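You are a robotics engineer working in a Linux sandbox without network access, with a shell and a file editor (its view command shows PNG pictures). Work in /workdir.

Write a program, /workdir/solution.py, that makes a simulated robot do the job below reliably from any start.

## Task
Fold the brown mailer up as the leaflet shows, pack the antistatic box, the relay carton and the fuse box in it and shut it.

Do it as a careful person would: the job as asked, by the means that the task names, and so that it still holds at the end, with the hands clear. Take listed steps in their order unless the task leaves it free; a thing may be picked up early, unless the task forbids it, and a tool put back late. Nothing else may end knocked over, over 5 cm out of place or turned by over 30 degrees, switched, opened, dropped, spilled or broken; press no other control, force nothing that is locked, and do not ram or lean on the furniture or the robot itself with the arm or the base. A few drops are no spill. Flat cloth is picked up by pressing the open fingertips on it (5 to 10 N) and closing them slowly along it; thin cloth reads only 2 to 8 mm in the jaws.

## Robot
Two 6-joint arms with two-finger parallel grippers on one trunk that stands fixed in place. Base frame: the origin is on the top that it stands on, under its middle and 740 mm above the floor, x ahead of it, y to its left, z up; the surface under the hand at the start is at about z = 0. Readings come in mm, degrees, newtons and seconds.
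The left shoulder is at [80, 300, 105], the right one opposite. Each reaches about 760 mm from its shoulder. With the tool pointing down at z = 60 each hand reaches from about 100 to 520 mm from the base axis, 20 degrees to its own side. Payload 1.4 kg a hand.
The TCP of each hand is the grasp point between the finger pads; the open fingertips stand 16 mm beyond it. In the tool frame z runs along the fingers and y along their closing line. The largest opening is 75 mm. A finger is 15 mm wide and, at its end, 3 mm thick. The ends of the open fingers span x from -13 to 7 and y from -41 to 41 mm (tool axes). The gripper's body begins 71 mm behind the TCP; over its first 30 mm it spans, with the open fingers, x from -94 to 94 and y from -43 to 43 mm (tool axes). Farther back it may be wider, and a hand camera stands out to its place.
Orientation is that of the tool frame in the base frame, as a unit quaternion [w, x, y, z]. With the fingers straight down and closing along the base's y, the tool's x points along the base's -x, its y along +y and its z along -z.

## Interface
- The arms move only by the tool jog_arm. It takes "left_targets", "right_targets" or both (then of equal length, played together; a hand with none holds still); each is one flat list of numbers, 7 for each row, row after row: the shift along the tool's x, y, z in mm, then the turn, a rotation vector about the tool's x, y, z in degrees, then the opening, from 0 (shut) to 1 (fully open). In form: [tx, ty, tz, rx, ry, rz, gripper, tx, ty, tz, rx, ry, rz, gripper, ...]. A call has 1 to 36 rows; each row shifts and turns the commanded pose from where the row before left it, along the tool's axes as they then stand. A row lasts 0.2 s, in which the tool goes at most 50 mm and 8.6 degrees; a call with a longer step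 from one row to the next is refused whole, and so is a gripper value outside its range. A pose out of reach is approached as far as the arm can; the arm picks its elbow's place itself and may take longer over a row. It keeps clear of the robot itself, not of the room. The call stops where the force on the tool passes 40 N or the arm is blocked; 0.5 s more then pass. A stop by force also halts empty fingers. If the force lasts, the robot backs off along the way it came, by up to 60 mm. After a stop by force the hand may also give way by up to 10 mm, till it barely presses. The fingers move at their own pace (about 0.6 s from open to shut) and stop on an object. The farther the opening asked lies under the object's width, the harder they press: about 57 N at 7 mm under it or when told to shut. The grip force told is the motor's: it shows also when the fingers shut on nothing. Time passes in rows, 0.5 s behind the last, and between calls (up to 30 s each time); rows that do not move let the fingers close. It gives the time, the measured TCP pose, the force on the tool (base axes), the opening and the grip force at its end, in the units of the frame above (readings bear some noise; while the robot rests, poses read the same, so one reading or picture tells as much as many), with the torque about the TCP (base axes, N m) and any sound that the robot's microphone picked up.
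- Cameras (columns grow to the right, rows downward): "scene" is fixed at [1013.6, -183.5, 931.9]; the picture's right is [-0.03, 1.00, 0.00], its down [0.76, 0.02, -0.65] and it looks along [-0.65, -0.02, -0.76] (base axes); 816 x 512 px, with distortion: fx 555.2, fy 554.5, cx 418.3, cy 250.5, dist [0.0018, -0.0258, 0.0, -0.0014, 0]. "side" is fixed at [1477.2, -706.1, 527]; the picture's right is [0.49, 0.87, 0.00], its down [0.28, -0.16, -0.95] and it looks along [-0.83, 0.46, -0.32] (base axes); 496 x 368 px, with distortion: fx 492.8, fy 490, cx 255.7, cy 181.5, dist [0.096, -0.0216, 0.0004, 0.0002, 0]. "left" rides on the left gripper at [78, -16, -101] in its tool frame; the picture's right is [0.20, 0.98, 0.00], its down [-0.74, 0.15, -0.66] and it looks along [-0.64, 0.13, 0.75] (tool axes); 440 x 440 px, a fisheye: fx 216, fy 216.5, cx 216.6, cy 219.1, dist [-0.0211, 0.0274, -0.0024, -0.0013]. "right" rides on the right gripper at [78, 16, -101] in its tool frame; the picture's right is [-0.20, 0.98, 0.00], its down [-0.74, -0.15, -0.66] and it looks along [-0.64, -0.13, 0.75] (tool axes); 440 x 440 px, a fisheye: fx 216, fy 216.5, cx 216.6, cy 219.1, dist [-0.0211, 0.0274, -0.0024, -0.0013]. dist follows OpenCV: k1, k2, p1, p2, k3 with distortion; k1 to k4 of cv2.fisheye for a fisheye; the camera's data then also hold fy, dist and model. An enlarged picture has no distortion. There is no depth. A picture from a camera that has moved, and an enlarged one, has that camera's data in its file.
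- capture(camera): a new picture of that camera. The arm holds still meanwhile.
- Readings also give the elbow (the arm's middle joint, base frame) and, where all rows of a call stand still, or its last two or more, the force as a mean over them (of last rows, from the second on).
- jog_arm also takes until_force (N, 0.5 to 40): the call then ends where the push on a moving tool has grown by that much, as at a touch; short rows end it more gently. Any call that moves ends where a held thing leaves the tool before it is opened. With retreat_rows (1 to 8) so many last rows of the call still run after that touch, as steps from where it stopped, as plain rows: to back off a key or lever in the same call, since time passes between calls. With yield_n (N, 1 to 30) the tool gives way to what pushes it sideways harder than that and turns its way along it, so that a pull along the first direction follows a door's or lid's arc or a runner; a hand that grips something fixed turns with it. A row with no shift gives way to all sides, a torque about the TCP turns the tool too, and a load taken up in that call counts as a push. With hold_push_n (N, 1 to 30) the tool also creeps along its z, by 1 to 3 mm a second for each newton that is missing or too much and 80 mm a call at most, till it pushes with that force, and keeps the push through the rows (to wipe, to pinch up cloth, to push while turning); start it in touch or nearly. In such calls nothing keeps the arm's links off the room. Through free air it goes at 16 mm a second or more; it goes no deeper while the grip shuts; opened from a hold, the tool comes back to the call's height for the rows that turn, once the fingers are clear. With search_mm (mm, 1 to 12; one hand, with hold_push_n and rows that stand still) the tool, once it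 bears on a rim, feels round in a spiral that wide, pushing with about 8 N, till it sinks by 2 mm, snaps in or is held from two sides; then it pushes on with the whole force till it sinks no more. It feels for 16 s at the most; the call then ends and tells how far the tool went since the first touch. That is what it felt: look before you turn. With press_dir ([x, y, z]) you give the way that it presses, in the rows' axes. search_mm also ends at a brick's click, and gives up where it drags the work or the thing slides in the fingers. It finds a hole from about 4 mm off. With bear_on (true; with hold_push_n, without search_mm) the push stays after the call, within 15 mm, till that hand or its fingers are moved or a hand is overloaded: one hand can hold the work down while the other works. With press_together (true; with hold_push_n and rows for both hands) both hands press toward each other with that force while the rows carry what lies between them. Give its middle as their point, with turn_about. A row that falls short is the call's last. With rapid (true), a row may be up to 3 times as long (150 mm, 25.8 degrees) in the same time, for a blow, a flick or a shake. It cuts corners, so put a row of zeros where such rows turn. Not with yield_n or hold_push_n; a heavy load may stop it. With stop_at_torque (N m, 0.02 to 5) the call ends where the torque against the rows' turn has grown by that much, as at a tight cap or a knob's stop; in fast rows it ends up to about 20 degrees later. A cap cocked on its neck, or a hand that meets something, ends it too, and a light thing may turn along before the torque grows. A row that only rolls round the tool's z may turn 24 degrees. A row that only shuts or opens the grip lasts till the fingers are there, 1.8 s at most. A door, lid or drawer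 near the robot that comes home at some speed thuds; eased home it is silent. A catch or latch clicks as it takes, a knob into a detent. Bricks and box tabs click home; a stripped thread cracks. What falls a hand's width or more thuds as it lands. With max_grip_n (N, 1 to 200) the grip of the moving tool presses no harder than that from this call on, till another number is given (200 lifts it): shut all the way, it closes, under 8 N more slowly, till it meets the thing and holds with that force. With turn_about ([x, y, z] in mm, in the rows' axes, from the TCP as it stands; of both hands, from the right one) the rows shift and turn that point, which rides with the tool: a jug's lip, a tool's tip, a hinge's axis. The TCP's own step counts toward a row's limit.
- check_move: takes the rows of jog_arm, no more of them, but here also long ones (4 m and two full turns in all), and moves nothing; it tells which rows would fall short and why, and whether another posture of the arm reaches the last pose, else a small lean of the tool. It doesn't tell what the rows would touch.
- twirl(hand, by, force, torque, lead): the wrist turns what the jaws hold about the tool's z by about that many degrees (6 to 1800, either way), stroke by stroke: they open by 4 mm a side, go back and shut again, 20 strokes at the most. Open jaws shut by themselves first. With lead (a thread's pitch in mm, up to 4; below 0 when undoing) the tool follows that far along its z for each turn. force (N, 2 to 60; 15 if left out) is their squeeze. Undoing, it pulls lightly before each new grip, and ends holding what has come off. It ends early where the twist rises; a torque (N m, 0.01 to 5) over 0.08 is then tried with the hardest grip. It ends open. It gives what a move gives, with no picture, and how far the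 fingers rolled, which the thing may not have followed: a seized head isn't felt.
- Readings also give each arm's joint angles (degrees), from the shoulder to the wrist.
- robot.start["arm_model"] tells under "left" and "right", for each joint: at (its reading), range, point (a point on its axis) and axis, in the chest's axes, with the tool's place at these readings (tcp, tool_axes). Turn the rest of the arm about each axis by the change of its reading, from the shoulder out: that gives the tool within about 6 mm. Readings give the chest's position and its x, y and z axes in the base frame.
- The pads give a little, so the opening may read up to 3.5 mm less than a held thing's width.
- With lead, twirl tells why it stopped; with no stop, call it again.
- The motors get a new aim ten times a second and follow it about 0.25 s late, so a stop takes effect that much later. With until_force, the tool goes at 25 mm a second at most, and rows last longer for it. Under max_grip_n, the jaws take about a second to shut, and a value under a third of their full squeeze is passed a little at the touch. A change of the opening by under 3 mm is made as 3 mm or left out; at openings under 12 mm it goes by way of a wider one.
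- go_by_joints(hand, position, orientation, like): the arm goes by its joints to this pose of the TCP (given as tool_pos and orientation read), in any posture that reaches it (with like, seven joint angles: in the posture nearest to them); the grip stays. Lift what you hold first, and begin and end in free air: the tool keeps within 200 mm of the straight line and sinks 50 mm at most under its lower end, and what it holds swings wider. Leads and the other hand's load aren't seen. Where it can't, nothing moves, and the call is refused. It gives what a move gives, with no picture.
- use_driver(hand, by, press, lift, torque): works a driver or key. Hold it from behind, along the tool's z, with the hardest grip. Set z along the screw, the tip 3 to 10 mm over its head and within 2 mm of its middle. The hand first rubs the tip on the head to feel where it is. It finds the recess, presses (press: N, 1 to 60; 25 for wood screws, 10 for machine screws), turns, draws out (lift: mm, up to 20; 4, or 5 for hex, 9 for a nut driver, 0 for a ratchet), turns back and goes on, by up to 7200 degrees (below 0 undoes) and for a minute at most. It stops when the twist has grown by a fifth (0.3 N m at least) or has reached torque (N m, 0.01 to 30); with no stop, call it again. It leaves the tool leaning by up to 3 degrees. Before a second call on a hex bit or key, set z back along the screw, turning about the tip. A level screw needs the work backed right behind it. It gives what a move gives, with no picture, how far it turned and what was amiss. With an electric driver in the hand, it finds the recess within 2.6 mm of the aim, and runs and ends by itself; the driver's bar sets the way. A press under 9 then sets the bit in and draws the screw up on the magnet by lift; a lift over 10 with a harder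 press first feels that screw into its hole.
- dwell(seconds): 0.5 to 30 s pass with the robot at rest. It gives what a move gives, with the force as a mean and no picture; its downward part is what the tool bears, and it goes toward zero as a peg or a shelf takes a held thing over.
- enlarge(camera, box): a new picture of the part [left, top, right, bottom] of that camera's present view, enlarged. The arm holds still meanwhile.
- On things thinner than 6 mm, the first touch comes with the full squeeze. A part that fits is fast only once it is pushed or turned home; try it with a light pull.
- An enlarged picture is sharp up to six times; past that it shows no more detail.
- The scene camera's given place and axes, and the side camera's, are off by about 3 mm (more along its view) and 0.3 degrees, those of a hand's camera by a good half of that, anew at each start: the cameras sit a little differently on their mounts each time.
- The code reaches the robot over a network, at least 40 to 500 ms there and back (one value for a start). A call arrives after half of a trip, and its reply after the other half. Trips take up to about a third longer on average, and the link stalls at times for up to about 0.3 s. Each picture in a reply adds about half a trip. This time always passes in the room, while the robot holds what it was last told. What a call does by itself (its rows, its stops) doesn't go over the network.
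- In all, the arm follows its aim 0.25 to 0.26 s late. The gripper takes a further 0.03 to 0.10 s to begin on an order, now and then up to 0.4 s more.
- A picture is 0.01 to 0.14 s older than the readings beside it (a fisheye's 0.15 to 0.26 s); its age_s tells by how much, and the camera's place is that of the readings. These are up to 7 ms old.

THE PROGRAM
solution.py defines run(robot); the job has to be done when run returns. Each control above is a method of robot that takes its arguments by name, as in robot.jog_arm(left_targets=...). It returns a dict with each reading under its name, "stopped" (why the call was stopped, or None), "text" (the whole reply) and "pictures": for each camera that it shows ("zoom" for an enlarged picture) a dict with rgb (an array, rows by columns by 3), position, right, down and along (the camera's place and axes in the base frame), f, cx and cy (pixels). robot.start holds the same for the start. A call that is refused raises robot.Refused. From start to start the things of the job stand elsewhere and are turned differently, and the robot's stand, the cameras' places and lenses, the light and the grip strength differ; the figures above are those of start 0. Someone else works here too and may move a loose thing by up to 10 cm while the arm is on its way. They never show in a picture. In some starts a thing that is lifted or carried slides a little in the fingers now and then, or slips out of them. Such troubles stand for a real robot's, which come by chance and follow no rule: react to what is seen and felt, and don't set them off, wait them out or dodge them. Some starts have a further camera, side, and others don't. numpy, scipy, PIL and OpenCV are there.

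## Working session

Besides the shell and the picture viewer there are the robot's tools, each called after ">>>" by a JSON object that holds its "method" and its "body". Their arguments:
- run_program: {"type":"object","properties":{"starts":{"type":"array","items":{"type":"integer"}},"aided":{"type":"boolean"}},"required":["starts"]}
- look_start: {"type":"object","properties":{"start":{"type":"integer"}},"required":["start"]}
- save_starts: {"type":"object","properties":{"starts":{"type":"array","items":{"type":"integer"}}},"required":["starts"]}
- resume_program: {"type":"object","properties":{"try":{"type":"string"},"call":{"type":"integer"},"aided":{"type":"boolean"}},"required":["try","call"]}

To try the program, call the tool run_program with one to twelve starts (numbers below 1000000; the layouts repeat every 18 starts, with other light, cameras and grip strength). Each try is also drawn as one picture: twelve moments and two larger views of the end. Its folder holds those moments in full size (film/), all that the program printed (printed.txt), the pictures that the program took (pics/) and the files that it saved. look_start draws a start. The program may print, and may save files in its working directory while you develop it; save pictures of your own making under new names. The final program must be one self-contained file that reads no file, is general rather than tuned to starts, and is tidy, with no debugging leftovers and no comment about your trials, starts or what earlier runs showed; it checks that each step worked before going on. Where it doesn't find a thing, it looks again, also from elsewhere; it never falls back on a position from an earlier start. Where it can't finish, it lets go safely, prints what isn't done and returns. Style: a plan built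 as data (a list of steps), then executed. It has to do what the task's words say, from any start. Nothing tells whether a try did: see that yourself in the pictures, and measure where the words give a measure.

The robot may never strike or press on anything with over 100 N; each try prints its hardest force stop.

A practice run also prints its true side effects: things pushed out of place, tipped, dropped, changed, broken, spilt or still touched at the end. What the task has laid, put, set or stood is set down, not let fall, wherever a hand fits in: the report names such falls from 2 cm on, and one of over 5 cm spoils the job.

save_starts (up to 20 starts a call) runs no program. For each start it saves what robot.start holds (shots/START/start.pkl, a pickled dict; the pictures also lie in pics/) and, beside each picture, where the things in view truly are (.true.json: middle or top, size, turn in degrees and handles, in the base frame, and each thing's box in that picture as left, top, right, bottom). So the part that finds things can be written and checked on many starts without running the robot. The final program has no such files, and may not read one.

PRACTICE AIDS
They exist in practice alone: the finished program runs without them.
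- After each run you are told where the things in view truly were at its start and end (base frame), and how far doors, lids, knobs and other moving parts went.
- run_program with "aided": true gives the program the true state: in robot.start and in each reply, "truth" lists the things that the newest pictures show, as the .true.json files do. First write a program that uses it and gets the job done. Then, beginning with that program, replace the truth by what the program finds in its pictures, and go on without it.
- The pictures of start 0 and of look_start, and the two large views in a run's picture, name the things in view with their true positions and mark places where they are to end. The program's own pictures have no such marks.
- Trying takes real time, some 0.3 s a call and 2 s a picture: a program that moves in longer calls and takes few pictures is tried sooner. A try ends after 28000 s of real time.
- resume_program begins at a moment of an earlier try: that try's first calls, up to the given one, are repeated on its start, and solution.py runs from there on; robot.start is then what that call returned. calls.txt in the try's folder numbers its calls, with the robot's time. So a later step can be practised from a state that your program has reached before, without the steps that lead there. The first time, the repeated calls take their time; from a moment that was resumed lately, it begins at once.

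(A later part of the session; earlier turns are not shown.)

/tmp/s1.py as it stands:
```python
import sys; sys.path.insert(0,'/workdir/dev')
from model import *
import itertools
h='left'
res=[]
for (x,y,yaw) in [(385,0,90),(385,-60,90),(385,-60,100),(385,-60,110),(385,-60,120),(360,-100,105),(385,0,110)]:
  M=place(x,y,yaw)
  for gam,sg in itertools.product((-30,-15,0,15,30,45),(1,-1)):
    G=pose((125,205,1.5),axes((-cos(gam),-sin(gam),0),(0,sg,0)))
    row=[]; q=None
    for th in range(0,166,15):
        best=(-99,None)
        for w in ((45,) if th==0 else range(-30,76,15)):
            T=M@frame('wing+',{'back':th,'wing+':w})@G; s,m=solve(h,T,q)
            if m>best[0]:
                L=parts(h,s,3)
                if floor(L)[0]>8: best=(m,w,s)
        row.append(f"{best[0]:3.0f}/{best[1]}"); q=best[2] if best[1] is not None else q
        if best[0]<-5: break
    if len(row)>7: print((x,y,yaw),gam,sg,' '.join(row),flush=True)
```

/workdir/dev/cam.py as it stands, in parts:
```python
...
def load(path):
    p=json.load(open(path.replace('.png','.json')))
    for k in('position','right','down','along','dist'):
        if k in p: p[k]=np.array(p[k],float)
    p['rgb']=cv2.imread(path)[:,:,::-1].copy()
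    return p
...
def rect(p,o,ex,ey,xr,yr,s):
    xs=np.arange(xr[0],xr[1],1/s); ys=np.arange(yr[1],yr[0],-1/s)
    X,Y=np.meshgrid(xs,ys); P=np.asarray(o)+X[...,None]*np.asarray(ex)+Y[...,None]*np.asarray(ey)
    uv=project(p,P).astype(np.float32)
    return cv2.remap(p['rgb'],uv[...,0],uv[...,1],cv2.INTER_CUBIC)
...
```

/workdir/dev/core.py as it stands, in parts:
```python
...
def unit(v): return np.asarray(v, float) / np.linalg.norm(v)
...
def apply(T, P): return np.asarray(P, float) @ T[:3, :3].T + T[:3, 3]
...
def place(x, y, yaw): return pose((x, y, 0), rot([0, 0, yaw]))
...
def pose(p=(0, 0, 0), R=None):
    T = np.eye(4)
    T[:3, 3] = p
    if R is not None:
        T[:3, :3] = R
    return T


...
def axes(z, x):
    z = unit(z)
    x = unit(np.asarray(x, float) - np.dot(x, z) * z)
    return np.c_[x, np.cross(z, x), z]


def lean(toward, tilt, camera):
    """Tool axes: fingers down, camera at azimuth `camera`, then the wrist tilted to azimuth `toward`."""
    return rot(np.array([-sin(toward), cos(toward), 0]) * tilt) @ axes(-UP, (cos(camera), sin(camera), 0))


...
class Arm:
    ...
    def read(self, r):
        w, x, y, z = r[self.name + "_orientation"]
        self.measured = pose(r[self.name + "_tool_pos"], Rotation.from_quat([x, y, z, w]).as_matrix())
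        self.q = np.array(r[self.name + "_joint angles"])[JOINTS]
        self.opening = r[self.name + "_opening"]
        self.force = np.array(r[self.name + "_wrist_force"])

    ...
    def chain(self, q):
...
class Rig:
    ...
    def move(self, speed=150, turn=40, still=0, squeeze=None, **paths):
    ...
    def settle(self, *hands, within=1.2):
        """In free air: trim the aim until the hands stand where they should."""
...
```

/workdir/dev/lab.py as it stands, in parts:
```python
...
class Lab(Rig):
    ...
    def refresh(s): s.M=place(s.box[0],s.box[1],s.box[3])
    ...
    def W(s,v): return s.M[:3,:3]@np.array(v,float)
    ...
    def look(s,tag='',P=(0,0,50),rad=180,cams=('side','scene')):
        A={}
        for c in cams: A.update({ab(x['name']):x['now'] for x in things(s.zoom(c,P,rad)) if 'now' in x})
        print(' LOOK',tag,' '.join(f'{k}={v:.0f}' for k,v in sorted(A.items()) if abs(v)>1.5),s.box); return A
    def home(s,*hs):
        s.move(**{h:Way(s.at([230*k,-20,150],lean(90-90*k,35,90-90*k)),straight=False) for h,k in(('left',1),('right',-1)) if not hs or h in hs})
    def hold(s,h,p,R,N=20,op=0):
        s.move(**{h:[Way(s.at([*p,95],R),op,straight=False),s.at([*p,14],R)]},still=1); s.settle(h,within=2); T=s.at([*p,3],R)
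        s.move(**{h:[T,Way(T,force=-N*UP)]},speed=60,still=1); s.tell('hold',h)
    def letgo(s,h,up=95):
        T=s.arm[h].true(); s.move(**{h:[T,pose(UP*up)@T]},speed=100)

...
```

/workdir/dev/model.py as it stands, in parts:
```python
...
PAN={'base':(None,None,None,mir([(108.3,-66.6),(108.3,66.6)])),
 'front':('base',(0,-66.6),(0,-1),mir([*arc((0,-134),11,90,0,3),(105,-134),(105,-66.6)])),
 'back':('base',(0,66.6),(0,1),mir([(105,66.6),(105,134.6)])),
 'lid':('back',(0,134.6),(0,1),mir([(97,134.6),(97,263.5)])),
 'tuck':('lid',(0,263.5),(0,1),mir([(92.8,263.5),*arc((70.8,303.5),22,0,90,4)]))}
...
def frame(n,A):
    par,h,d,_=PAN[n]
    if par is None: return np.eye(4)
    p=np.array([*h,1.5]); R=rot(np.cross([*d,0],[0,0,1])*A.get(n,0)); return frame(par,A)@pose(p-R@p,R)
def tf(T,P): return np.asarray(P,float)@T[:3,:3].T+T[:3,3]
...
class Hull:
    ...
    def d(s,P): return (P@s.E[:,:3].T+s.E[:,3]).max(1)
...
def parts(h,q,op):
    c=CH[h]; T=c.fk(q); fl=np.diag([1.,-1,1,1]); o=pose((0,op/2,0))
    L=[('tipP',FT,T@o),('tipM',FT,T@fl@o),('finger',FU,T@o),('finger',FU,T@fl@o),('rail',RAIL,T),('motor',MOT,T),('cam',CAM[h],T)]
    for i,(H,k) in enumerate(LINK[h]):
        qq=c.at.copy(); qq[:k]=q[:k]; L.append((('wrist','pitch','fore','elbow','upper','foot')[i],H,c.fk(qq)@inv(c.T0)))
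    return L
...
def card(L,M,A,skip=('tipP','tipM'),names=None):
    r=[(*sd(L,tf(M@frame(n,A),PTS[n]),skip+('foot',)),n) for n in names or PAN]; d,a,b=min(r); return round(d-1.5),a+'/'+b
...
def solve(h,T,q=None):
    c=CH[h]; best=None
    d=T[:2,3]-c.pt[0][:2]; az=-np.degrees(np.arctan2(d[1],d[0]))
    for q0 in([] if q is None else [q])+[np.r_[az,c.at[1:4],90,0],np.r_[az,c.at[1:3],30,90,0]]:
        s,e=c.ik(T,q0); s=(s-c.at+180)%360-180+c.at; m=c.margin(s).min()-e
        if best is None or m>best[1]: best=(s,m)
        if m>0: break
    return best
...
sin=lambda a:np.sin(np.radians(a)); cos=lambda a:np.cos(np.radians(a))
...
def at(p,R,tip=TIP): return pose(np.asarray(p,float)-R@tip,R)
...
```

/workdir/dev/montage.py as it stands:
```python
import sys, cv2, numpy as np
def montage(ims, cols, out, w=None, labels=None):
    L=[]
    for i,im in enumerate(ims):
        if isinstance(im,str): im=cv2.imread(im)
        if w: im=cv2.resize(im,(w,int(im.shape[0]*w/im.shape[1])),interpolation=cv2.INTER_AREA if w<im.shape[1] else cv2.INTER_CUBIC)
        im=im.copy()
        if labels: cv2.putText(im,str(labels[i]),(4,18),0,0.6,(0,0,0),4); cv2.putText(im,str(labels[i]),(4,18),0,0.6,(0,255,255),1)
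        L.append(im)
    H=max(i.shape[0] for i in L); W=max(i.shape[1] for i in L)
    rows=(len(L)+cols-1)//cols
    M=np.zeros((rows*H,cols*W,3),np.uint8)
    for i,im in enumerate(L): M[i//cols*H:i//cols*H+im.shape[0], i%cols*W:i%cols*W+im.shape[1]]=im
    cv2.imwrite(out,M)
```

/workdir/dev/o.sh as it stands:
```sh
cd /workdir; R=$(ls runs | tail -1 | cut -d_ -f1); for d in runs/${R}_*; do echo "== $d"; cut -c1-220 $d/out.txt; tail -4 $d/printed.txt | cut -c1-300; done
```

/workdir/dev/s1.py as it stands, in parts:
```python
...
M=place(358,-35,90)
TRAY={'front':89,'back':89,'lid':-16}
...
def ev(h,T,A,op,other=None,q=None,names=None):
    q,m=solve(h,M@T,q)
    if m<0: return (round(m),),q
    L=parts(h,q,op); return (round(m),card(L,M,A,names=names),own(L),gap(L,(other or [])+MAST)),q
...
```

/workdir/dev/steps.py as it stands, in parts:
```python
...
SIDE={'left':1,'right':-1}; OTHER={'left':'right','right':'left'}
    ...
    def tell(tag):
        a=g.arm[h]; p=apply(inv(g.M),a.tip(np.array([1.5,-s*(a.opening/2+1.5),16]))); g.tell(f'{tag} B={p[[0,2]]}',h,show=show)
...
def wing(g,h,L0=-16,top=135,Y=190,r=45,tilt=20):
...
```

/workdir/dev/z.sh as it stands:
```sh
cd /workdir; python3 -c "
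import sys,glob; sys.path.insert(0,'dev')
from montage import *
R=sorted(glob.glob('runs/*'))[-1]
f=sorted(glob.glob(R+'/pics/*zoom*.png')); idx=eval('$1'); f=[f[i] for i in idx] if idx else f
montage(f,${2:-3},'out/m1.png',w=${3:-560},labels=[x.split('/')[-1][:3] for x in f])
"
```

>>> {"method": "resume_program", "body": {"try": "044_start0", "call": 288, "aided": true}}

```text
start 0: the program ran to its end; ended at 452 s after 12 calls; force stops 0; side effects: spares mailer is still touched; picture: runs/045_start0/film.png
truly, at the start (base frame, mm): brown mailer middle [294.0, -70.0, 2.0], turned 100.0 degrees; antistatic box middle [561.0, -452.0, 9.0], turned -44.0 degrees; brown mailer inside top [290.0, -71.0, 3.0], turned 100.0 degrees; relay carton middle [516.0, -112.0, 9.0], turned 39.0 degrees; fuse box middle [452.0, -293.0, 9.0], turned -65.0 degrees; brown mailer left inner wall middle [331.0, -283.0, 2.0], turned to 0.0 degrees (shut 90.0, open 0.0); brown mailer left wall top middle [325.0, -247.0, 2.0], turned to 0.0 degrees (shut 90.0, open 0.0); brown mailer left front ear middle [415.0, -186.0, 2.0], turned to -0.0 degrees (shut 90.0, open 0.0); brown mailer left outer wall middle [318.0, -210.0, 2.0], turned to 0.0 degrees (shut 90.0, open 0.0); brown mailer left back ear middle [219.0, -220.0, 2.0], turned to 0.0 degrees (shut 90.0, open 0.0); brown mailer right inner wall middle [257.0, 144.0, 2.0], turned to 0.0 degrees (shut 90.0, open 0.0); brown mailer right front ear middle [368.0, 80.0, 2.0], turned to -0.0 degrees (shut 90.0, open 0.0); brown mailer right wall top middle [263.0, 107.0, 2.0], turned to 0.0 degrees (shut 90.0, open 0.0); brown mailer front wall middle [393.0, -53.0, 2.0], turned to 0.0 degrees (shut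 90.0, open 0.0); brown mailer right outer wall middle [269.0, 71.0, 2.0], turned to 0.0 degrees (shut 90.0, open 0.0); brown mailer left lid wing middle [117.0, -225.0, 2.0], turned to 0.0 degrees (shut 90.0, open 0.0)
truly, at the end (base frame, mm): brown mailer middle [359.0, -35.0, 2.0], turned 90.0 degrees; antistatic box middle [561.0, -452.0, 9.0], turned -44.0 degrees; brown mailer inside top [355.0, -35.0, 3.0], turned 90.0 degrees; relay carton middle [574.0, -108.0, 9.0], turned 40.0 degrees; fuse box middle [503.0, -290.0, 9.0], turned -81.0 degrees; brown mailer left inner wall middle [359.0, -136.0, 37.0], turned to 99.4 degrees (shut 90.0, open 0.0); brown mailer left outer wall middle [359.0, -143.0, 36.0], turned to 89.7 degrees (shut 90.0, open 0.0); brown mailer left front ear middle [396.0, -140.0, 35.0], turned to 89.6 degrees (shut 90.0, open 0.0); brown mailer left wall top middle [359.0, -140.0, 70.0], turned to 79.9 degrees (shut 90.0, open 0.0); brown mailer right lid wing middle [296.0, 70.0, 140.0], turned to 72.0 degrees (shut 90.0, open 0.0); brown mailer front wall middle [426.0, -35.0, 35.0], turned to 89.4 degrees (shut 90.0, open 0.0); brown mailer back wall middle [292.0, -35.0, 36.0], turned to 89.3 degrees (shut 90.0, open 0.0); brown mailer right wall top middle [359.0, 70.0, 70.0], turned to 78.6 degrees (shut 90.0, open 0.0); brown mailer right outer wall middle [359.0, 74.0, 36.0], turned to 89.7 degrees (shut 90.0, open 0.0); brown mailer right inner wall middle [359.0, 67.0, 37.0], turned to 100.7 degrees (shut 90.0, open 0.0); brown mailer lid middle [273.0, -35.0, 132.0], turned to -15.9 degrees (shut 90.0, open 0.0)
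truly, parts that move: brown mailer left inner wall turns from 90 (shut) to 0 (open) degrees: 0 at the start, 0 to 99.4 on the way, 99.4 at the end; brown mailer left wall top turns from 90 (shut) to 0 (open) degrees: 0 at the start, 0 to 80 on the way, 79.9 at the end; brown mailer left front ear turns from 90 (shut) to 0 (open) degrees: -0 at the start, -0 to 89.6 on the way, 89.6 at the end; brown mailer left outer wall turns from 90 (shut) to 0 (open) degrees: 0 at the start, 0 to 89.7 on the way, 89.7 at the end; brown mailer left back ear turns from 90 (shut) to 0 (open) degrees: 0 at the start, 0 to 0 on the way, 0 at the end; brown mailer right inner wall turns from 90 (shut) to 0 (open) degrees: 0 at the start, 0 to 100.7 on the way, 100.7 at the end; brown mailer right front ear turns from 90 (shut) to 0 (open) degrees: -0 at the start, -0 to -0 on the way, -0 at the end; brown mailer right wall top turns from 90 (shut) to 0 (open) degrees: 0 at the start, 0 to 78.7 on the way, 78.6 at the end
```

```bash
cd /workdir && sh dev/o.sh; sh dev/z.sh "[]" 2 700
```

```text
== runs/045_start0
behind t=443 | l (142,135,109) e(-0,4,1) P(-4.8,-1.6,-2.0) o66 | RLW=5 L=-16 BW=89 box(0,0,2) 0
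wing 15 t=445 | l (141,105,118) e(0,-3,3) P(-0.9,-0.8,-0.1) o66 | RLW=11 L=-12 BW=90 box(0,0,2) 0
wing 45 t=446 | l (131,90,121) e(0,2,0) P(-3.3,-1.3,-0.2) o66 | RLW=32 L=-10 BW=90 box(0,0,2) 0
wing 75 t=447 | l (113,82,123) e(2,6,-2) P(-6.0,-1.8,-1.1) o66 | RLW=64 L=-10 BW=90 box(0,0,2) 0
wing 105 t=448 | l (90,80,124) e(1,6,-2) P(-5.6,-0.6,-1.5) o66 | RLW=110 L=-11 TF=57 BW=90 box(0,0,2) 0
wing 135 t=449 | l (68,91,120) e(0,7,-3) P(-3.2,0.4,-1.0) o66 | RLW=141 L=-19 TF=57 BW=89 box(0,0,2) 0
 LOOK  BW=89 FW=89 L=-19 LFE=90 LIW=99 LOW=90 LWT=80 RIW=101 RLW=140 RWT=79 TF=57 (359.0, -35.0, 2.0, 90.0, 0)
off t=452 | l (164,74,126) e(-0,4,-0) P(-1.2,-0.7,-0.7) o66 | RLW=72 L=-16 BW=89 box(0,0,2) 0
 LOOK  BW=89 FW=89 L=-16 LFE=90 LIW=99 LOW=90 LWT=80 RIW=101 RLW=72 ROW=90 RWT=79 (359.0, -35.0, 2.0, 90.0, 0)
```

View /workdir/out/m1.png

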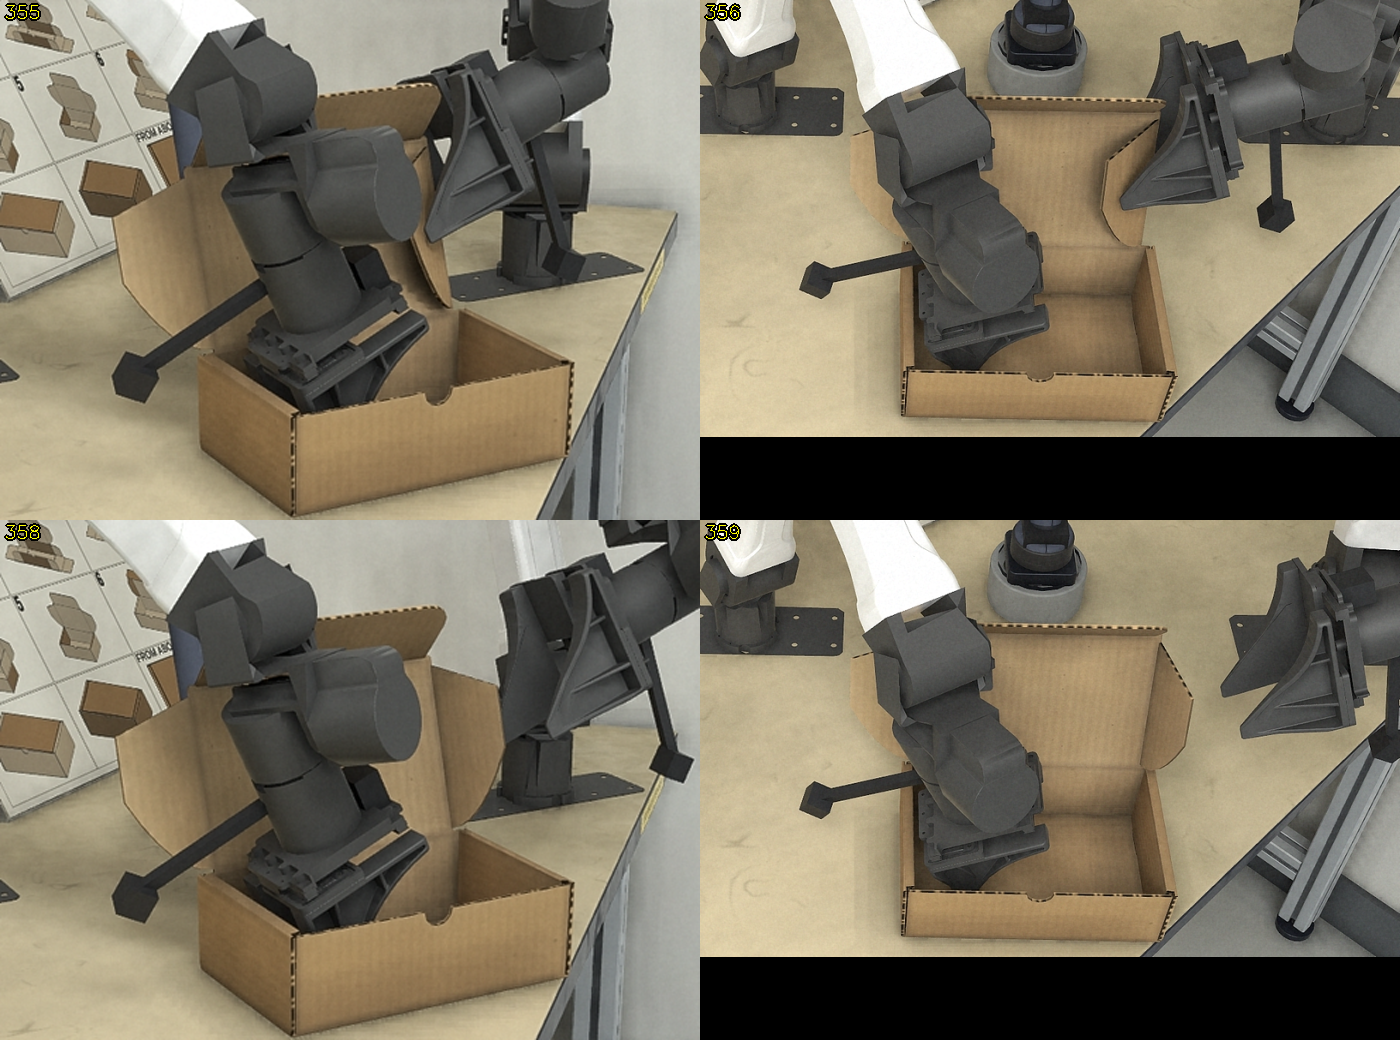

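```bash
cd /workdir && cat > dev/s2.py <<'EOF'
from s1 import *
import s1
A0=dict(TRAY,tuck=57); A0['wing+']=72; A0['wing-']=72
for Y in(-10,-20):
  for t in (15,25):
    q,m=solve('left',M@at((50,Y,3),lean(0,t,0))); print('holder',Y,t,m,card(parts('left',q,40),M,A0,skip=('tipP','tipM'),names=[n for n in PAN if n!='base']))
def V(L,tau,X,tilt,cam,a=30,b=30,s=1):
    A={'back':89,'lid':L,'tuck':tau}; p1=tf(frame('lid',A),(X,263.5-a,0)); p2=tf(frame('tuck',A),(X,263.5+b,0)); y=(p2-p1)/np.linalg.norm(p2-p1); d=np.cross([1,0,0],y)
    d*=np.sign(d@((p1+p2)/2-tf(frame('lid',A),(X,263.5,1.5))))
    z=d*cos(tilt)-s*np.array([1,0,0])*sin(tilt); R=axes(z,cam*(d*sin(tilt)+s*np.array([1,0,0])*cos(tilt)))
    return at((p1+p2)/2,R,np.array([7 if cam>0 else -4,0,16.])),np.linalg.norm(p2-p1)
for bx in(358,320):
  s1.M=place(bx,-35,90)
  for cam in(1,-1):
    for tilt in(30,45,60,75):
        print(bx,cam,tilt,end=': '); q=None
        for L,tau in((-14,57),(-5,90),(5,115),(30,115),(55,115),(70,110)):
            A=dict(A0,lid=L,tuck=tau); T,op=V(L,tau,30,tilt,cam); s,q=ev('left',T,A,op,None,q)
            print(s[0] if len(s)==1 else (s[0],s[1][0],s[2][0],s[3][0]),end=' ')
        print()
EOF
cd dev && python3 s2.py
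```

```text
holder -10 15 36.90924738585597 (11, 'finger/front')
holder -10 25 47.347574175492085 (8, 'rail/wing+')
holder -20 15 35.726123435321156 (2, 'finger/front')
holder -20 25 46.16509682612953 (1, 'finger/front')
358 1 30: (34, 13, 105, 41) (55, 11, 149, 89) (46, 8, 155, 116) (23, 8, 135, 186) -19 -53 
358 1 45: (24, 10, 77, 66) (43, 9, 139, 75) (60, 7, 140, 103) (40, 7, 144, 186) (14, 7, 118, 195) -4 
358 1 60: (17, 7, 62, 82) (33, 6, 122, 90) (48, 5, 147, 119) (41, 5, 151, 211) (28, 5, 144, 202) (23, 5, 133, 205) 
358 1 75: (14, 5, 50, 102) (26, 4, 88, 110) (37, 3, 116, 141) (29, 3, 156, 208) (19, 3, 154, 210) (15, 3, 154, 202) 
358 -1 30: (13, 7, 69, 73) -4 -10 -7 -2 -9 
358 -1 45: (16, -2, 57, 62) (2, -2, 109, 95) -6 -7 -4 -1 
358 -1 60: (15, -9, 54, 99) (4, -9, 85, 124) -6 -12 -14 -13 
358 -1 75: (18, -12, 71, 119) (1, -11, 94, 143) -13 -27 -41 -48 
320 1 30: (29, 13, 107, 1) (54, 11, 118, 56) (45, 8, 130, 96) (26, 8, 138, 166) (1, 8, 95, 183) -23 
320 1 45: (23, 10, 78, 42) (41, 9, 128, 58) (56, 7, 142, 83) (44, 7, 142, 162) (23, 7, 127, 192) (10, 7, 113, 196) 
320 1 60: (15, 7, 59, 59) (30, 6, 106, 68) (43, 5, 137, 96) (44, 5, 139, 187) (29, 5, 138, 195) (23, 5, 134, 190) 
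320 1 75: (11, 5, 45, 79) (22, 4, 87, 87) (32, 3, 111, 120) (32, 3, 136, 204) (21, 3, 151, 199) (16, 3, 148, 171) 
320 -1 30: (9, 7, 72, 41) -10 -15 -11 -5 0 
320 -1 45: (13, -2, 54, 37) -2 -10 -11 -8 -4 
320 -1 60: (11, -9, 43, 70) (2, -9, 74, 98) -10 -16 -18 -17 
320 -1 75: (13, -12, 45, 90) 0 -16 -30 -45 -54 
```

```bash
cd /workdir && cat >> dev/steps.py <<'EOF'
def vee(g,h,L,tau,X=30,tilt=62,a=30,b=30,out=0,more=0,down=0,turn=0,**kw):
    s=SIDE[h]; A={'back':89,'lid':L,'tuck':tau}; Fl=frame('lid',A); p1=apply(Fl,(s*X,263.5-a,0)); p2=apply(frame('tuck',A),(s*X,263.5+b,0)); m=(p1+p2)/2
    d=unit(np.cross([1,0,0],p2-p1)); d*=np.sign(d@(m-apply(Fl,(s*X,263.5,1.5)))); e=np.array([s,0,0.])
    R=axes(d*cos(tilt)-e*sin(tilt),d*sin(tilt)+e*cos(tilt)); tip=np.array([7,0,16.])
    return Way(g.at(m-out*d,R,tip),min(75,np.linalg.norm(p2-p1)+more),g.W(Fl[:3,2]*turn-UP*down),tip,**kw)
def close(g,h,L0=-16):
    show='L TF RLW LLW'; V=lambda *a,**k:vee(g,h,*a,**k)
    g.move(**{h:[V(L0,57,out=30,more=20,straight=False),V(L0,57,out=8,more=8)]},still=1); g.settle(h); g.tell('by',h,show=show)
    for L,t,D in((L0,57,1),(L0+2,72,4),(L0+4,87,5),(L0+6,102,5),(L0+8,117,5)):
        g.move(**{h:V(L,t,down=D)},speed=50,still=1); g.tell(f'fold {L} {t}',h,show=show)
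    g.look(P=(0,40,110))
    for L in(5,15,25,40,52,60,68):
        g.move(**{h:V(L,117,down=6*np.clip((70-L)/40,0,1),turn=1.2)},speed=50); g.tell(f'lid {L}',h,show=show)
        if L in(25,60): g.look(P=(0,20,90))
    g.look(P=(0,20,90))
EOF
cat > solution.py <<'EOF'
import sys; sys.path.insert(0,'/workdir/dev')
from steps import *
@guarded
def run(g):
    g.letgo('right',70); g.home()
    g.hold('left',(50,-10),lean(0,22,0),op=40)
    wing(g,'right'); g.letgo('left',70); g.home(); g.look(P=(0,40,110)); g.refresh()
    close(g,'left')
EOF
tail -3 runs/045_start0/calls.txt
```

```text
298 451.7 s jog_arm
299 451.8 s enlarge
300 451.9 s enlarge
```

>>> {"method": "resume_program", "body": {"try": "045_start0", "call": 298, "aided": true}}

```text
start 0: the program ran to its end; ended at 502 s after 42 calls; force stops 0; side effects: none; picture: runs/046_start0/film.png
truly, at the start (base frame, mm): brown mailer middle [294.0, -70.0, 2.0], turned 100.0 degrees; antistatic box middle [561.0, -452.0, 9.0], turned -44.0 degrees; brown mailer inside top [290.0, -71.0, 3.0], turned 100.0 degrees; relay carton middle [516.0, -112.0, 9.0], turned 39.0 degrees; fuse box middle [452.0, -293.0, 9.0], turned -65.0 degrees; brown mailer left inner wall middle [331.0, -283.0, 2.0], turned to 0.0 degrees (shut 90.0, open 0.0); brown mailer left wall top middle [325.0, -247.0, 2.0], turned to 0.0 degrees (shut 90.0, open 0.0); brown mailer left front ear middle [415.0, -186.0, 2.0], turned to -0.0 degrees (shut 90.0, open 0.0); brown mailer left outer wall middle [318.0, -210.0, 2.0], turned to 0.0 degrees (shut 90.0, open 0.0); brown mailer left back ear middle [219.0, -220.0, 2.0], turned to 0.0 degrees (shut 90.0, open 0.0); brown mailer right inner wall middle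 [257.0, 144.0, 2.0], turned to 0.0 degrees (shut 90.0, open 0.0); brown mailer right front ear middle [368.0, 80.0, 2.0], turned to -0.0 degrees (shut 90.0, open 0.0); brown mailer right wall top middle [263.0, 107.0, 2.0], turned to 0.0 degrees (shut 90.0, open 0.0); brown mailer front wall middle [393.0, -53.0, 2.0], turned to 0.0 degrees (shut 90.0, open 0.0); brown mailer right outer wall middle [269.0, 71.0, 2.0], turned to 0.0 degrees (shut 90.0, open 0.0); brown mailer left lid wing middle [117.0, -225.0, 2.0], turned to 0.0 degrees (shut 90.0, open 0.0)
truly, at the end (base frame, mm): brown mailer middle [295.0, -79.0, 2.0], turned 124.0 degrees; antistatic box middle [561.0, -452.0, 9.0], turned -44.0 degrees; brown mailer inside top [291.0, -81.0, 3.0], turned 124.0 degrees; relay carton middle [574.0, -108.0, 9.0], turned 40.0 degrees; fuse box middle [503.0, -290.0, 9.0], turned -81.0 degrees; brown mailer front wall middle [350.0, -41.0, 35.0], turned to 89.4 degrees (shut 90.0, open 0.0); brown mailer left lid wing middle [303.0, -201.0, 140.0], turned to 69.1 degrees (shut 90.0, open 0.0); brown mailer left wall top middle [354.0, -166.0, 70.0], turned to 79.9 degrees (shut 90.0, open 0.0); brown mailer left front ear middle [384.0, -145.0, 35.0], turned to 89.6 degrees (shut 90.0, open 0.0); brown mailer left outer wall middle [356.0, -168.0, 36.0], turned to 89.7 degrees (shut 90.0, open 0.0); brown mailer right wall top middle [236.0, 8.0, 70.0], turned to 78.6 degrees (shut 90.0, open 0.0); brown mailer left inner wall middle [352.0, -162.0, 37.0], turned to 99.4 degrees (shut 90.0, open 0.0); brown mailer right inner wall middle [238.0, 5.0, 37.0], turned to 100.7 degrees (shut 90.0, open 0.0); brown mailer right outer wall middle [234.0, 11.0, 36.0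], turned to 89.7 degrees (shut 90.0, open 0.0); brown mailer right back ear middle [205.0, -12.0, 34.0], turned to 89.6 degrees (shut 90.0, open 0.0); brown mailer lid middle [225.0, -126.0, 132.0], turned to -15.2 degrees (shut 90.0, open 0.0)
truly, parts that move: brown mailer left inner wall turns from 90 (shut) to 0 (open) degrees: 0 at the start, 0 to 99.4 on the way, 99.4 at the end; brown mailer left wall top turns from 90 (shut) to 0 (open) degrees: 0 at the start, 0 to 79.9 on the way, 79.9 at the end; brown mailer left front ear turns from 90 (shut) to 0 (open) degrees: -0 at the start, -0 to 89.6 on the way, 89.6 at the end; brown mailer left outer wall turns from 90 (shut) to 0 (open) degrees: 0 at the start, 0 to 89.7 on the way, 89.7 at the end; brown mailer left back ear turns from 90 (shut) to 0 (open) degrees: 0 at the start, 0 to 0 on the way, 0 at the end; brown mailer right inner wall turns from 90 (shut) to 0 (open) degrees: 0 at the start, 0 to 100.7 on the way, 100.7 at the end; brown mailer right front ear turns from 90 (shut) to 0 (open) degrees: -0 at the start, -0 to 89.6 on the way, 89.6 at the end; brown mailer right wall top turns from 90 (shut) to 0 (open) degrees: 0 at the start, 0 to 78.6 on the way, 78.6 at the end
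```

```bash
cd /workdir && sh dev/o.sh; sh dev/z.sh "[]" 4 400
```

```text
== runs/046_start0
hold t=464 | l (54,-8,-1) e(4,2,-4) P(0.2,-0.1,-19.0) o40 |  box(0,0,2) 0
behind t=466 | r (-141,130,108) e(-1,0,-0) P(1.1,-0.9,-1.4) o66 | LLW=0 L=-16 BW=89 box(0,0,2) 0
wing 15 t=468 | r (-141,104,118) e(-1,-4,3) P(1.3,-1.8,-1.0) o66 | LLW=8 L=-9 BW=90 box(0,0,2) 0
wing 45 t=469 | r (-133,88,121) e(-2,-0,0) P(3.8,-2.7,-1.8) o66 | LLW=30 L=-9 BW=90 box(0,0,2) 0
wing 75 t=470 | r (-115,75,124) e(-3,-2,-1) P(3.8,-1.1,-0.9) o66 | LLW=65 L=-10 BW=90 box(0,0,2) 0
wing 105 t=471 | r (-90,75,126) e(-1,1,1) P(3.8,-0.5,-1.5) o66 | LLW=104 L=-12 TF=57 BW=90 box(0,0,2) 0
wing 135 t=473 | r (-68,86,123) e(-1,2,1) P(3.4,-0.2,-2.2) o66 | LLW=136 L=-18 TF=57 BW=90 box(0,0,2) 0
 LOOK  BW=90 FW=89 L=-18 LIW=99 LLW=136 LWT=80 RBE=90 RFE=90 RIW=101 ROW=90 RWT=79 TF=57 (359.0, -35.0, 2.0, 90.0, 0)
off t=475 | r (-162,71,127) e(-1,0,1) P(1.1,-1.2,-1.5) o66 | LLW=70 BW=90 box(0,0,2) 0
 LOOK  L=-16 LFE=90 LIW=99 LLW=70 LOW=90 LWT=80 RBE=90 RFE=90 RIW=101 RLW=72 ROW=90 RWT=79 (359.0, -35.0, 2.0, 90.0, 0)
by t=486 | l (27,105,193) e(-0,-0,1) P(-2.6,-1.7,0.2) o62 | L=-15 TF=55 RLW=71 LLW=69 box(-44,64,2) 34
fold -16 57 t=487 | l (29,98,182) e(1,1,-10) P(-4.6,-4.0,-0.7) o54 | L=-15 TF=55 RLW=71 LLW=69 box(-44,64,2) 34
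fold -14 72 t=489 | l (36,97,146) e(9,7,-44) P(-5.8,-4.2,-2.1) o50 | L=-15 TF=55 RLW=71 LLW=69 box(-44,64,2) 34
fold -12 87 t=490 | l (40,95,134) e(13,10,-53) P(-3.6,-2.3,-1.9) o45 | L=-15 TF=55 RLW=71 LLW=69 box(-44,64,2) 34
fold -10 102 t=491 | l (41,91,134) e(14,12,-51) P(-2.9,-1.8,-1.7) o40 | L=-15 TF=55 RLW=71 LLW=69 box(-44,64,2) 34
fold -8 117 t=492 | l (42,89,135) e(15,14,-47) P(-2.5,-1.5,-1.7) o34 | L=-15 TF=55 RLW=71 LLW=69 box(-44,64,2) 34
 LOOK  FW=89 L=-15 LLW=69 LOW=90 LWT=80 RBE=90 RFE=90 RIW=101 RLW=71 ROW=90 RWT=79 TF=55 (295.0, -79.0, 2.0, 124.0, 0)
lid 5 t=494 | l (46,60,133) e(19,10,-48) P(-1.1,-0.9,-1.2) o34 | L=-15 RLW=71 LLW=69 box(-44,64,2) 34
lid 15 t=495 | l (45,38,133) e(18,8,-43) P(-1.1,-0.5,-1.0) o34 | L=-15 RLW=71 LLW=69 box(-44,64,2) 34
lid 25 t=496 | l (44,18,127) e(17,5,-40) P(-0.4,-0.1,-0.4) o34 | RLW=71 LLW=69 box(-44,64,2) 34
 LOOK  FW=89 L=-15 LFE=90 LIW=99 LLW=69 LOW=90 LWT=80 RBE=90 RIW=101 RLW=71 ROW=90 RWT=79 (295.0, -79.0, 2.0, 124.0, 0)
lid 40 t=498 | l (39,-12,121) e(11,-1,-29) P(-0.2,-0.2,-0.5) o34 | RLW=71 LLW=69 box(-44,64,2) 34
lid 52 t=499 | l (34,-30,111) e(7,-5,-21) P(-0.1,-0.3,-0.2) o34 | RLW=71 LLW=69 box(-44,64,2) 34
lid 60 t=500 | l (33,-38,103) e(5,-5,-16) P(-0.2,-0.1,-0.3) o34 | L=-15 LLW=69 box(-44,64,2) 34
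 LOOK  FW=89 L=-15 LFE=90 LIW=99 LLW=69 LOW=90 LWT=80 RBE=90 RIW=101 ROW=90 RWT=79 TF=55 (295.0, -79.0, 2.0, 124.0, 0)
lid 68 t=502 | l (30,-43,93) e(3,-4,-11) P(0.3,-0.1,0.1) o34 | L=-15 LLW=69 box(-44,64,2) 34
 LOOK  FW=89 L=-15 LFE=90 LIW=99 LLW=69 LOW=90 LWT=80 RBE=90 RIW=101 ROW=90 RWT=79 TF=55 (295.0, -79.0, 2.0, 124.0, 0)
```

```bash
cd /workdir && grep -n enlarge runs/046_start0/calls.txt | tail -12 | head -4; python3 - <<'EOF'
s=open('dev/steps.py').read()
s=s.replace("g.move(**{h:[V(L0,57,out=30,more=20,straight=False),","T=V(L0,57,out=30).T; g.move(**{h:[Way(pose(g.W([SIDE[h]*150,0,15]))@T,75,straight=False),V(L0,57,out=30,more=20),")
open('dev/steps.py','w').write(s)
EOF
cat > solution.py <<'EOF'
import sys; sys.path.insert(0,'/workdir/dev')
from steps import *
@guarded
def run(g):
    close(g,'left')
EOF
sed -n 312,322p runs/046_start0/calls.txt
```

```text
311:311 472.9 s enlarge
312:312 473.1 s enlarge
316:316 479.9 s enlarge
317:317 480.1 s enlarge
312 473.1 s enlarge
313 475.2 s jog_arm
314 477.4 s jog_arm
315 479.8 s jog_arm
316 479.9 s enlarge
317 480.1 s enlarge
318 483.9 s jog_arm
319 484.9 s jog_arm
320 485.9 s jog_arm
321 487.1 s jog_arm
322 488.7 s jog_arm
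```

>>> {"method": "resume_program", "body": {"try": "046_start0", "call": 315, "aided": true}}

```text
start 0: the program ran to its end; ended at 487 s after 3 calls; force stops 0; side effects: pressed on wallx+ with the arm or base; picture: runs/047_start0/film.png
truly, at the start (base frame, mm): brown mailer middle [294.0, -70.0, 2.0], turned 100.0 degrees; antistatic box middle [561.0, -452.0, 9.0], turned -44.0 degrees; brown mailer inside top [290.0, -71.0, 3.0], turned 100.0 degrees; relay carton middle [516.0, -112.0, 9.0], turned 39.0 degrees; fuse box middle [452.0, -293.0, 9.0], turned -65.0 degrees; brown mailer left inner wall middle [331.0, -283.0, 2.0], turned to 0.0 degrees (shut 90.0, open 0.0); brown mailer left wall top middle [325.0, -247.0, 2.0], turned to 0.0 degrees (shut 90.0, open 0.0); brown mailer left front ear middle [415.0, -186.0, 2.0], turned to -0.0 degrees (shut 90.0, open 0.0); brown mailer left outer wall middle [318.0, -210.0, 2.0], turned to 0.0 degrees (shut 90.0, open 0.0); brown mailer left back ear middle [219.0, -220.0, 2.0], turned to 0.0 degrees (shut 90.0, open 0.0); brown mailer right inner wall middle [257.0, 144.0, 2.0], turned to 0.0 degrees (shut 90.0, open 0.0); brown mailer right front ear middle [368.0, 80.0, 2.0], turned to -0.0 degrees (shut 90.0, open 0.0); brown mailer right wall top middle [263.0, 107.0, 2.0], turned to 0.0 degrees (shut 90.0, open 0.0); brown mailer front wall middle [393.0, -53.0, 2.0], turned to 0.0 degrees (shut 90.0, open 0.0); brown mailer right outer wall middle [269.0, 71.0, 2.0], turned to 0.0 degrees (shut 90.0, open 0.0); brown mailer left lid wing middle [117.0, -225.0, 2.0], turned to 0.0 degrees (shut 90.0, open 0.0)
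truly, at the end (base frame, mm): brown mailer middle [359.0, -35.0, 2.0], turned 90.0 degrees; antistatic box middle [561.0, -452.0, 9.0], turned -44.0 degrees; brown mailer inside top [355.0, -35.0, 3.0], turned 90.0 degrees; relay carton middle [574.0, -108.0, 9.0], turned 40.0 degrees; fuse box middle [503.0, -290.0, 9.0], turned -81.0 degrees; brown mailer right lid wing middle [297.0, 70.0, 140.0], turned to 71.9 degrees (shut 90.0, open 0.0); brown mailer left lid wing middle [297.0, -141.0, 140.0], turned to 69.5 degrees (shut 90.0, open 0.0); brown mailer left wall top middle [359.0, -140.0, 70.0], turned to 79.9 degrees (shut 90.0, open 0.0); brown mailer left outer wall middle [359.0, -143.0, 36.0], turned to 89.7 degrees (shut 90.0, open 0.0); brown mailer left front ear middle [396.0, -140.0, 35.0], turned to 89.6 degrees (shut 90.0, open 0.0); brown mailer left inner wall middle [359.0, -136.0, 37.0], turned to 99.4 degrees (shut 90.0, open 0.0); brown mailer tuck flap middle [276.0, -35.0, 217.0], turned to 56.6 degrees (shut 90.0, open 0.0); brown mailer right wall top middle [359.0, 70.0, 70.0], turned to 78.6 degrees (shut 90.0, open 0.0); brown mailer lid middle [274.0, -35.0, 132.0], turned to -15.9 degrees (shut 90.0, open 0.0); brown mailer right back ear middle [322.0, 70.0, 34.0], turned to 89.6 degrees (shut 90.0, open 0.0); brown mailer right outer wall middle [359.0, 74.0, 36.0], turned to 89.7 degrees (shut 90.0, open 0.0)
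truly, parts that move: brown mailer left inner wall turns from 90 (shut) to 0 (open) degrees: 0 at the start, 0 to 99.4 on the way, 99.4 at the end; brown mailer left wall top turns from 90 (shut) to 0 (open) degrees: 0 at the start, 0 to 79.9 on the way, 79.9 at the end; brown mailer left front ear turns from 90 (shut) to 0 (open) degrees: -0 at the start, -0 to 89.6 on the way, 89.6 at the end; brown mailer left outer wall turns from 90 (shut) to 0 (open) degrees: 0 at the start, 0 to 89.7 on the way, 89.7 at the end; brown mailer left back ear turns from 90 (shut) to 0 (open) degrees: 0 at the start, 0 to 0 on the way, 0 at the end; brown mailer right inner wall turns from 90 (shut) to 0 (open) degrees: 0 at the start, 0 to 100.7 on the way, 100.7 at the end; brown mailer right front ear turns from 90 (shut) to 0 (open) degrees: -0 at the start, -0 to -0 on the way, -0 at the end; brown mailer right wall top turns from 90 (shut) to 0 (open) degrees: 0 at the start, 0 to 78.6 on the way, 78.6 at the end
```

```bash
cd /workdir && sh dev/o.sh; sh dev/z.sh "[]" 4 420
```

```text
== runs/047_start0
  NOTE 486.7 the left forearm leant on something, up to 204 N / hardest press of base, trunk or arm so far: 203 N / stopped in row 13 (left hand): the arm was blocked (forearm on something outside); the commanded 
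FAILED stopped in row 13 (left hand): the arm was blocked (forearm on something outside); the commanded pose is now the measured one
 LOOK  L=-16 LFE=90 LIW=99 LLW=70 LOW=90 LWT=80 RBE=90 RLW=72 ROW=90 RWT=79 TF=57 (359.0, -35.0, 2.0, 90.0, 0)
```

```bash
cd /workdir; tail -5 runs/047_start0/calls.txt; ls runs/047_start0/film; python3 - <<'EOF'
import pickle,numpy as np
np.set_printoptions(suppress=True,precision=1,linewidth=200)
S=pickle.load(open('runs/047_start0/state2.pkl','rb'))
for k,(a,M) in S.items(): print(k,a['left']['goal'])
import sys; sys.path.insert(0,'dev')
from core import *
st=pickle.load(open('shots/0/start.pkl','rb')); A=Arm('left',st['arm_model']['left'],st)
print(A.chain(a['left']['goal'])[1]); print(A.chain(A.q)[1],A.q)
EOF
```

```text
314 477.4 s jog_arm
315 479.8 s jog_arm
316 486.7 s jog_arm
317 486.8 s enlarge
318 486.9 s enlarge
00_450s.png
01_450s.png
02_450s.png
03_475s.png
04_475s.png
05_475s.png
06_475s.png
07_475s.png
08_475s.png
09_487s.png
10_487s.png
11_487s.png
(486.7, (225.2, 154.2, 192.0, 378.2, -273.7, 168.5)) [ 23.9 -83.7 161.8  23.1  51.7 -83.5]
[[  60.   300.    64.1]
 [  78.3  291.8  105. ]
 [-161.6  398.3  133.8]
 [  46.3  306.1  243. ]
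 [ 119.6  273.6  267.4]
 [ 128.6  245.7  223.3]]
[[ 60.  300.   64.1]
 [ 80.  299.8 105. ]
 [193.7 299.1 343.3]
 [445.8 297.3 352. ]
 [484.  297.  277.3]
 [443.9 297.1 242.7]] [ 0.4 25.5 76.3 79.2 89.6  0.4]
```

View /workdir/runs/047_start0/film.png

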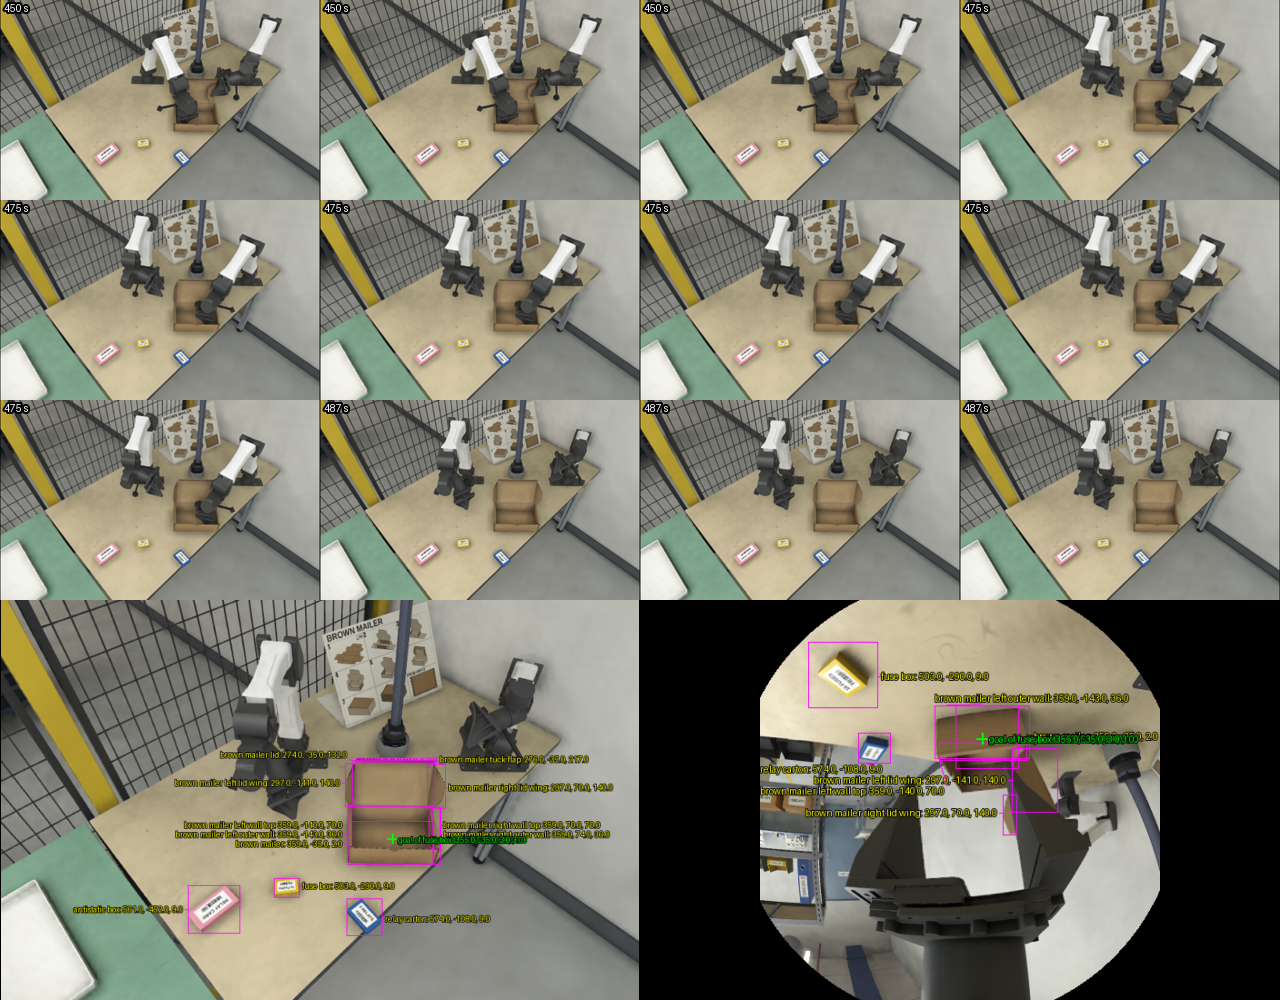

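```bash
cd /workdir && python3 - <<'EOF'
import sys,pickle; sys.path.insert(0,'dev')
from cam import *
ims=[]
for s in (0,4,5,8,9,11,13,1,2,3,6,7,10,12,14,15,16,17):
    p=pickle.load(open(f'shots/{s}/start.pkl','rb'))['pictures']['scene']
    xr,yr=(-700,800),(-700,500)
    im=rect(p,(0,0,0),(0,1,0),(-1,0,0),xr,yr,0.24)
    im=np.ascontiguousarray(im[:,:,::-1])
    P=lambda x,y:(int((y-xr[0])*.24),int((yr[1]+x)*.24))
    for x in range(-400,701,200): cv2.line(im,P(x,-700),P(x,800),(0,255,255) if x else (0,0,255),1)
    for y in range(-600,801,200): cv2.line(im,P(-500,y),P(700,y),(0,255,255) if y else (0,0,255),1)
    cv2.putText(im,str(s),(4,20),0,0.7,(255,0,0),2); ims.append(im)
ims+= [ims[0]*0]*2
cv2.imwrite('out/m1.png',np.vstack([np.hstack(ims[i:i+5]) for i in range(0,20,5)]))
EOF
```

```text
(no output)
```

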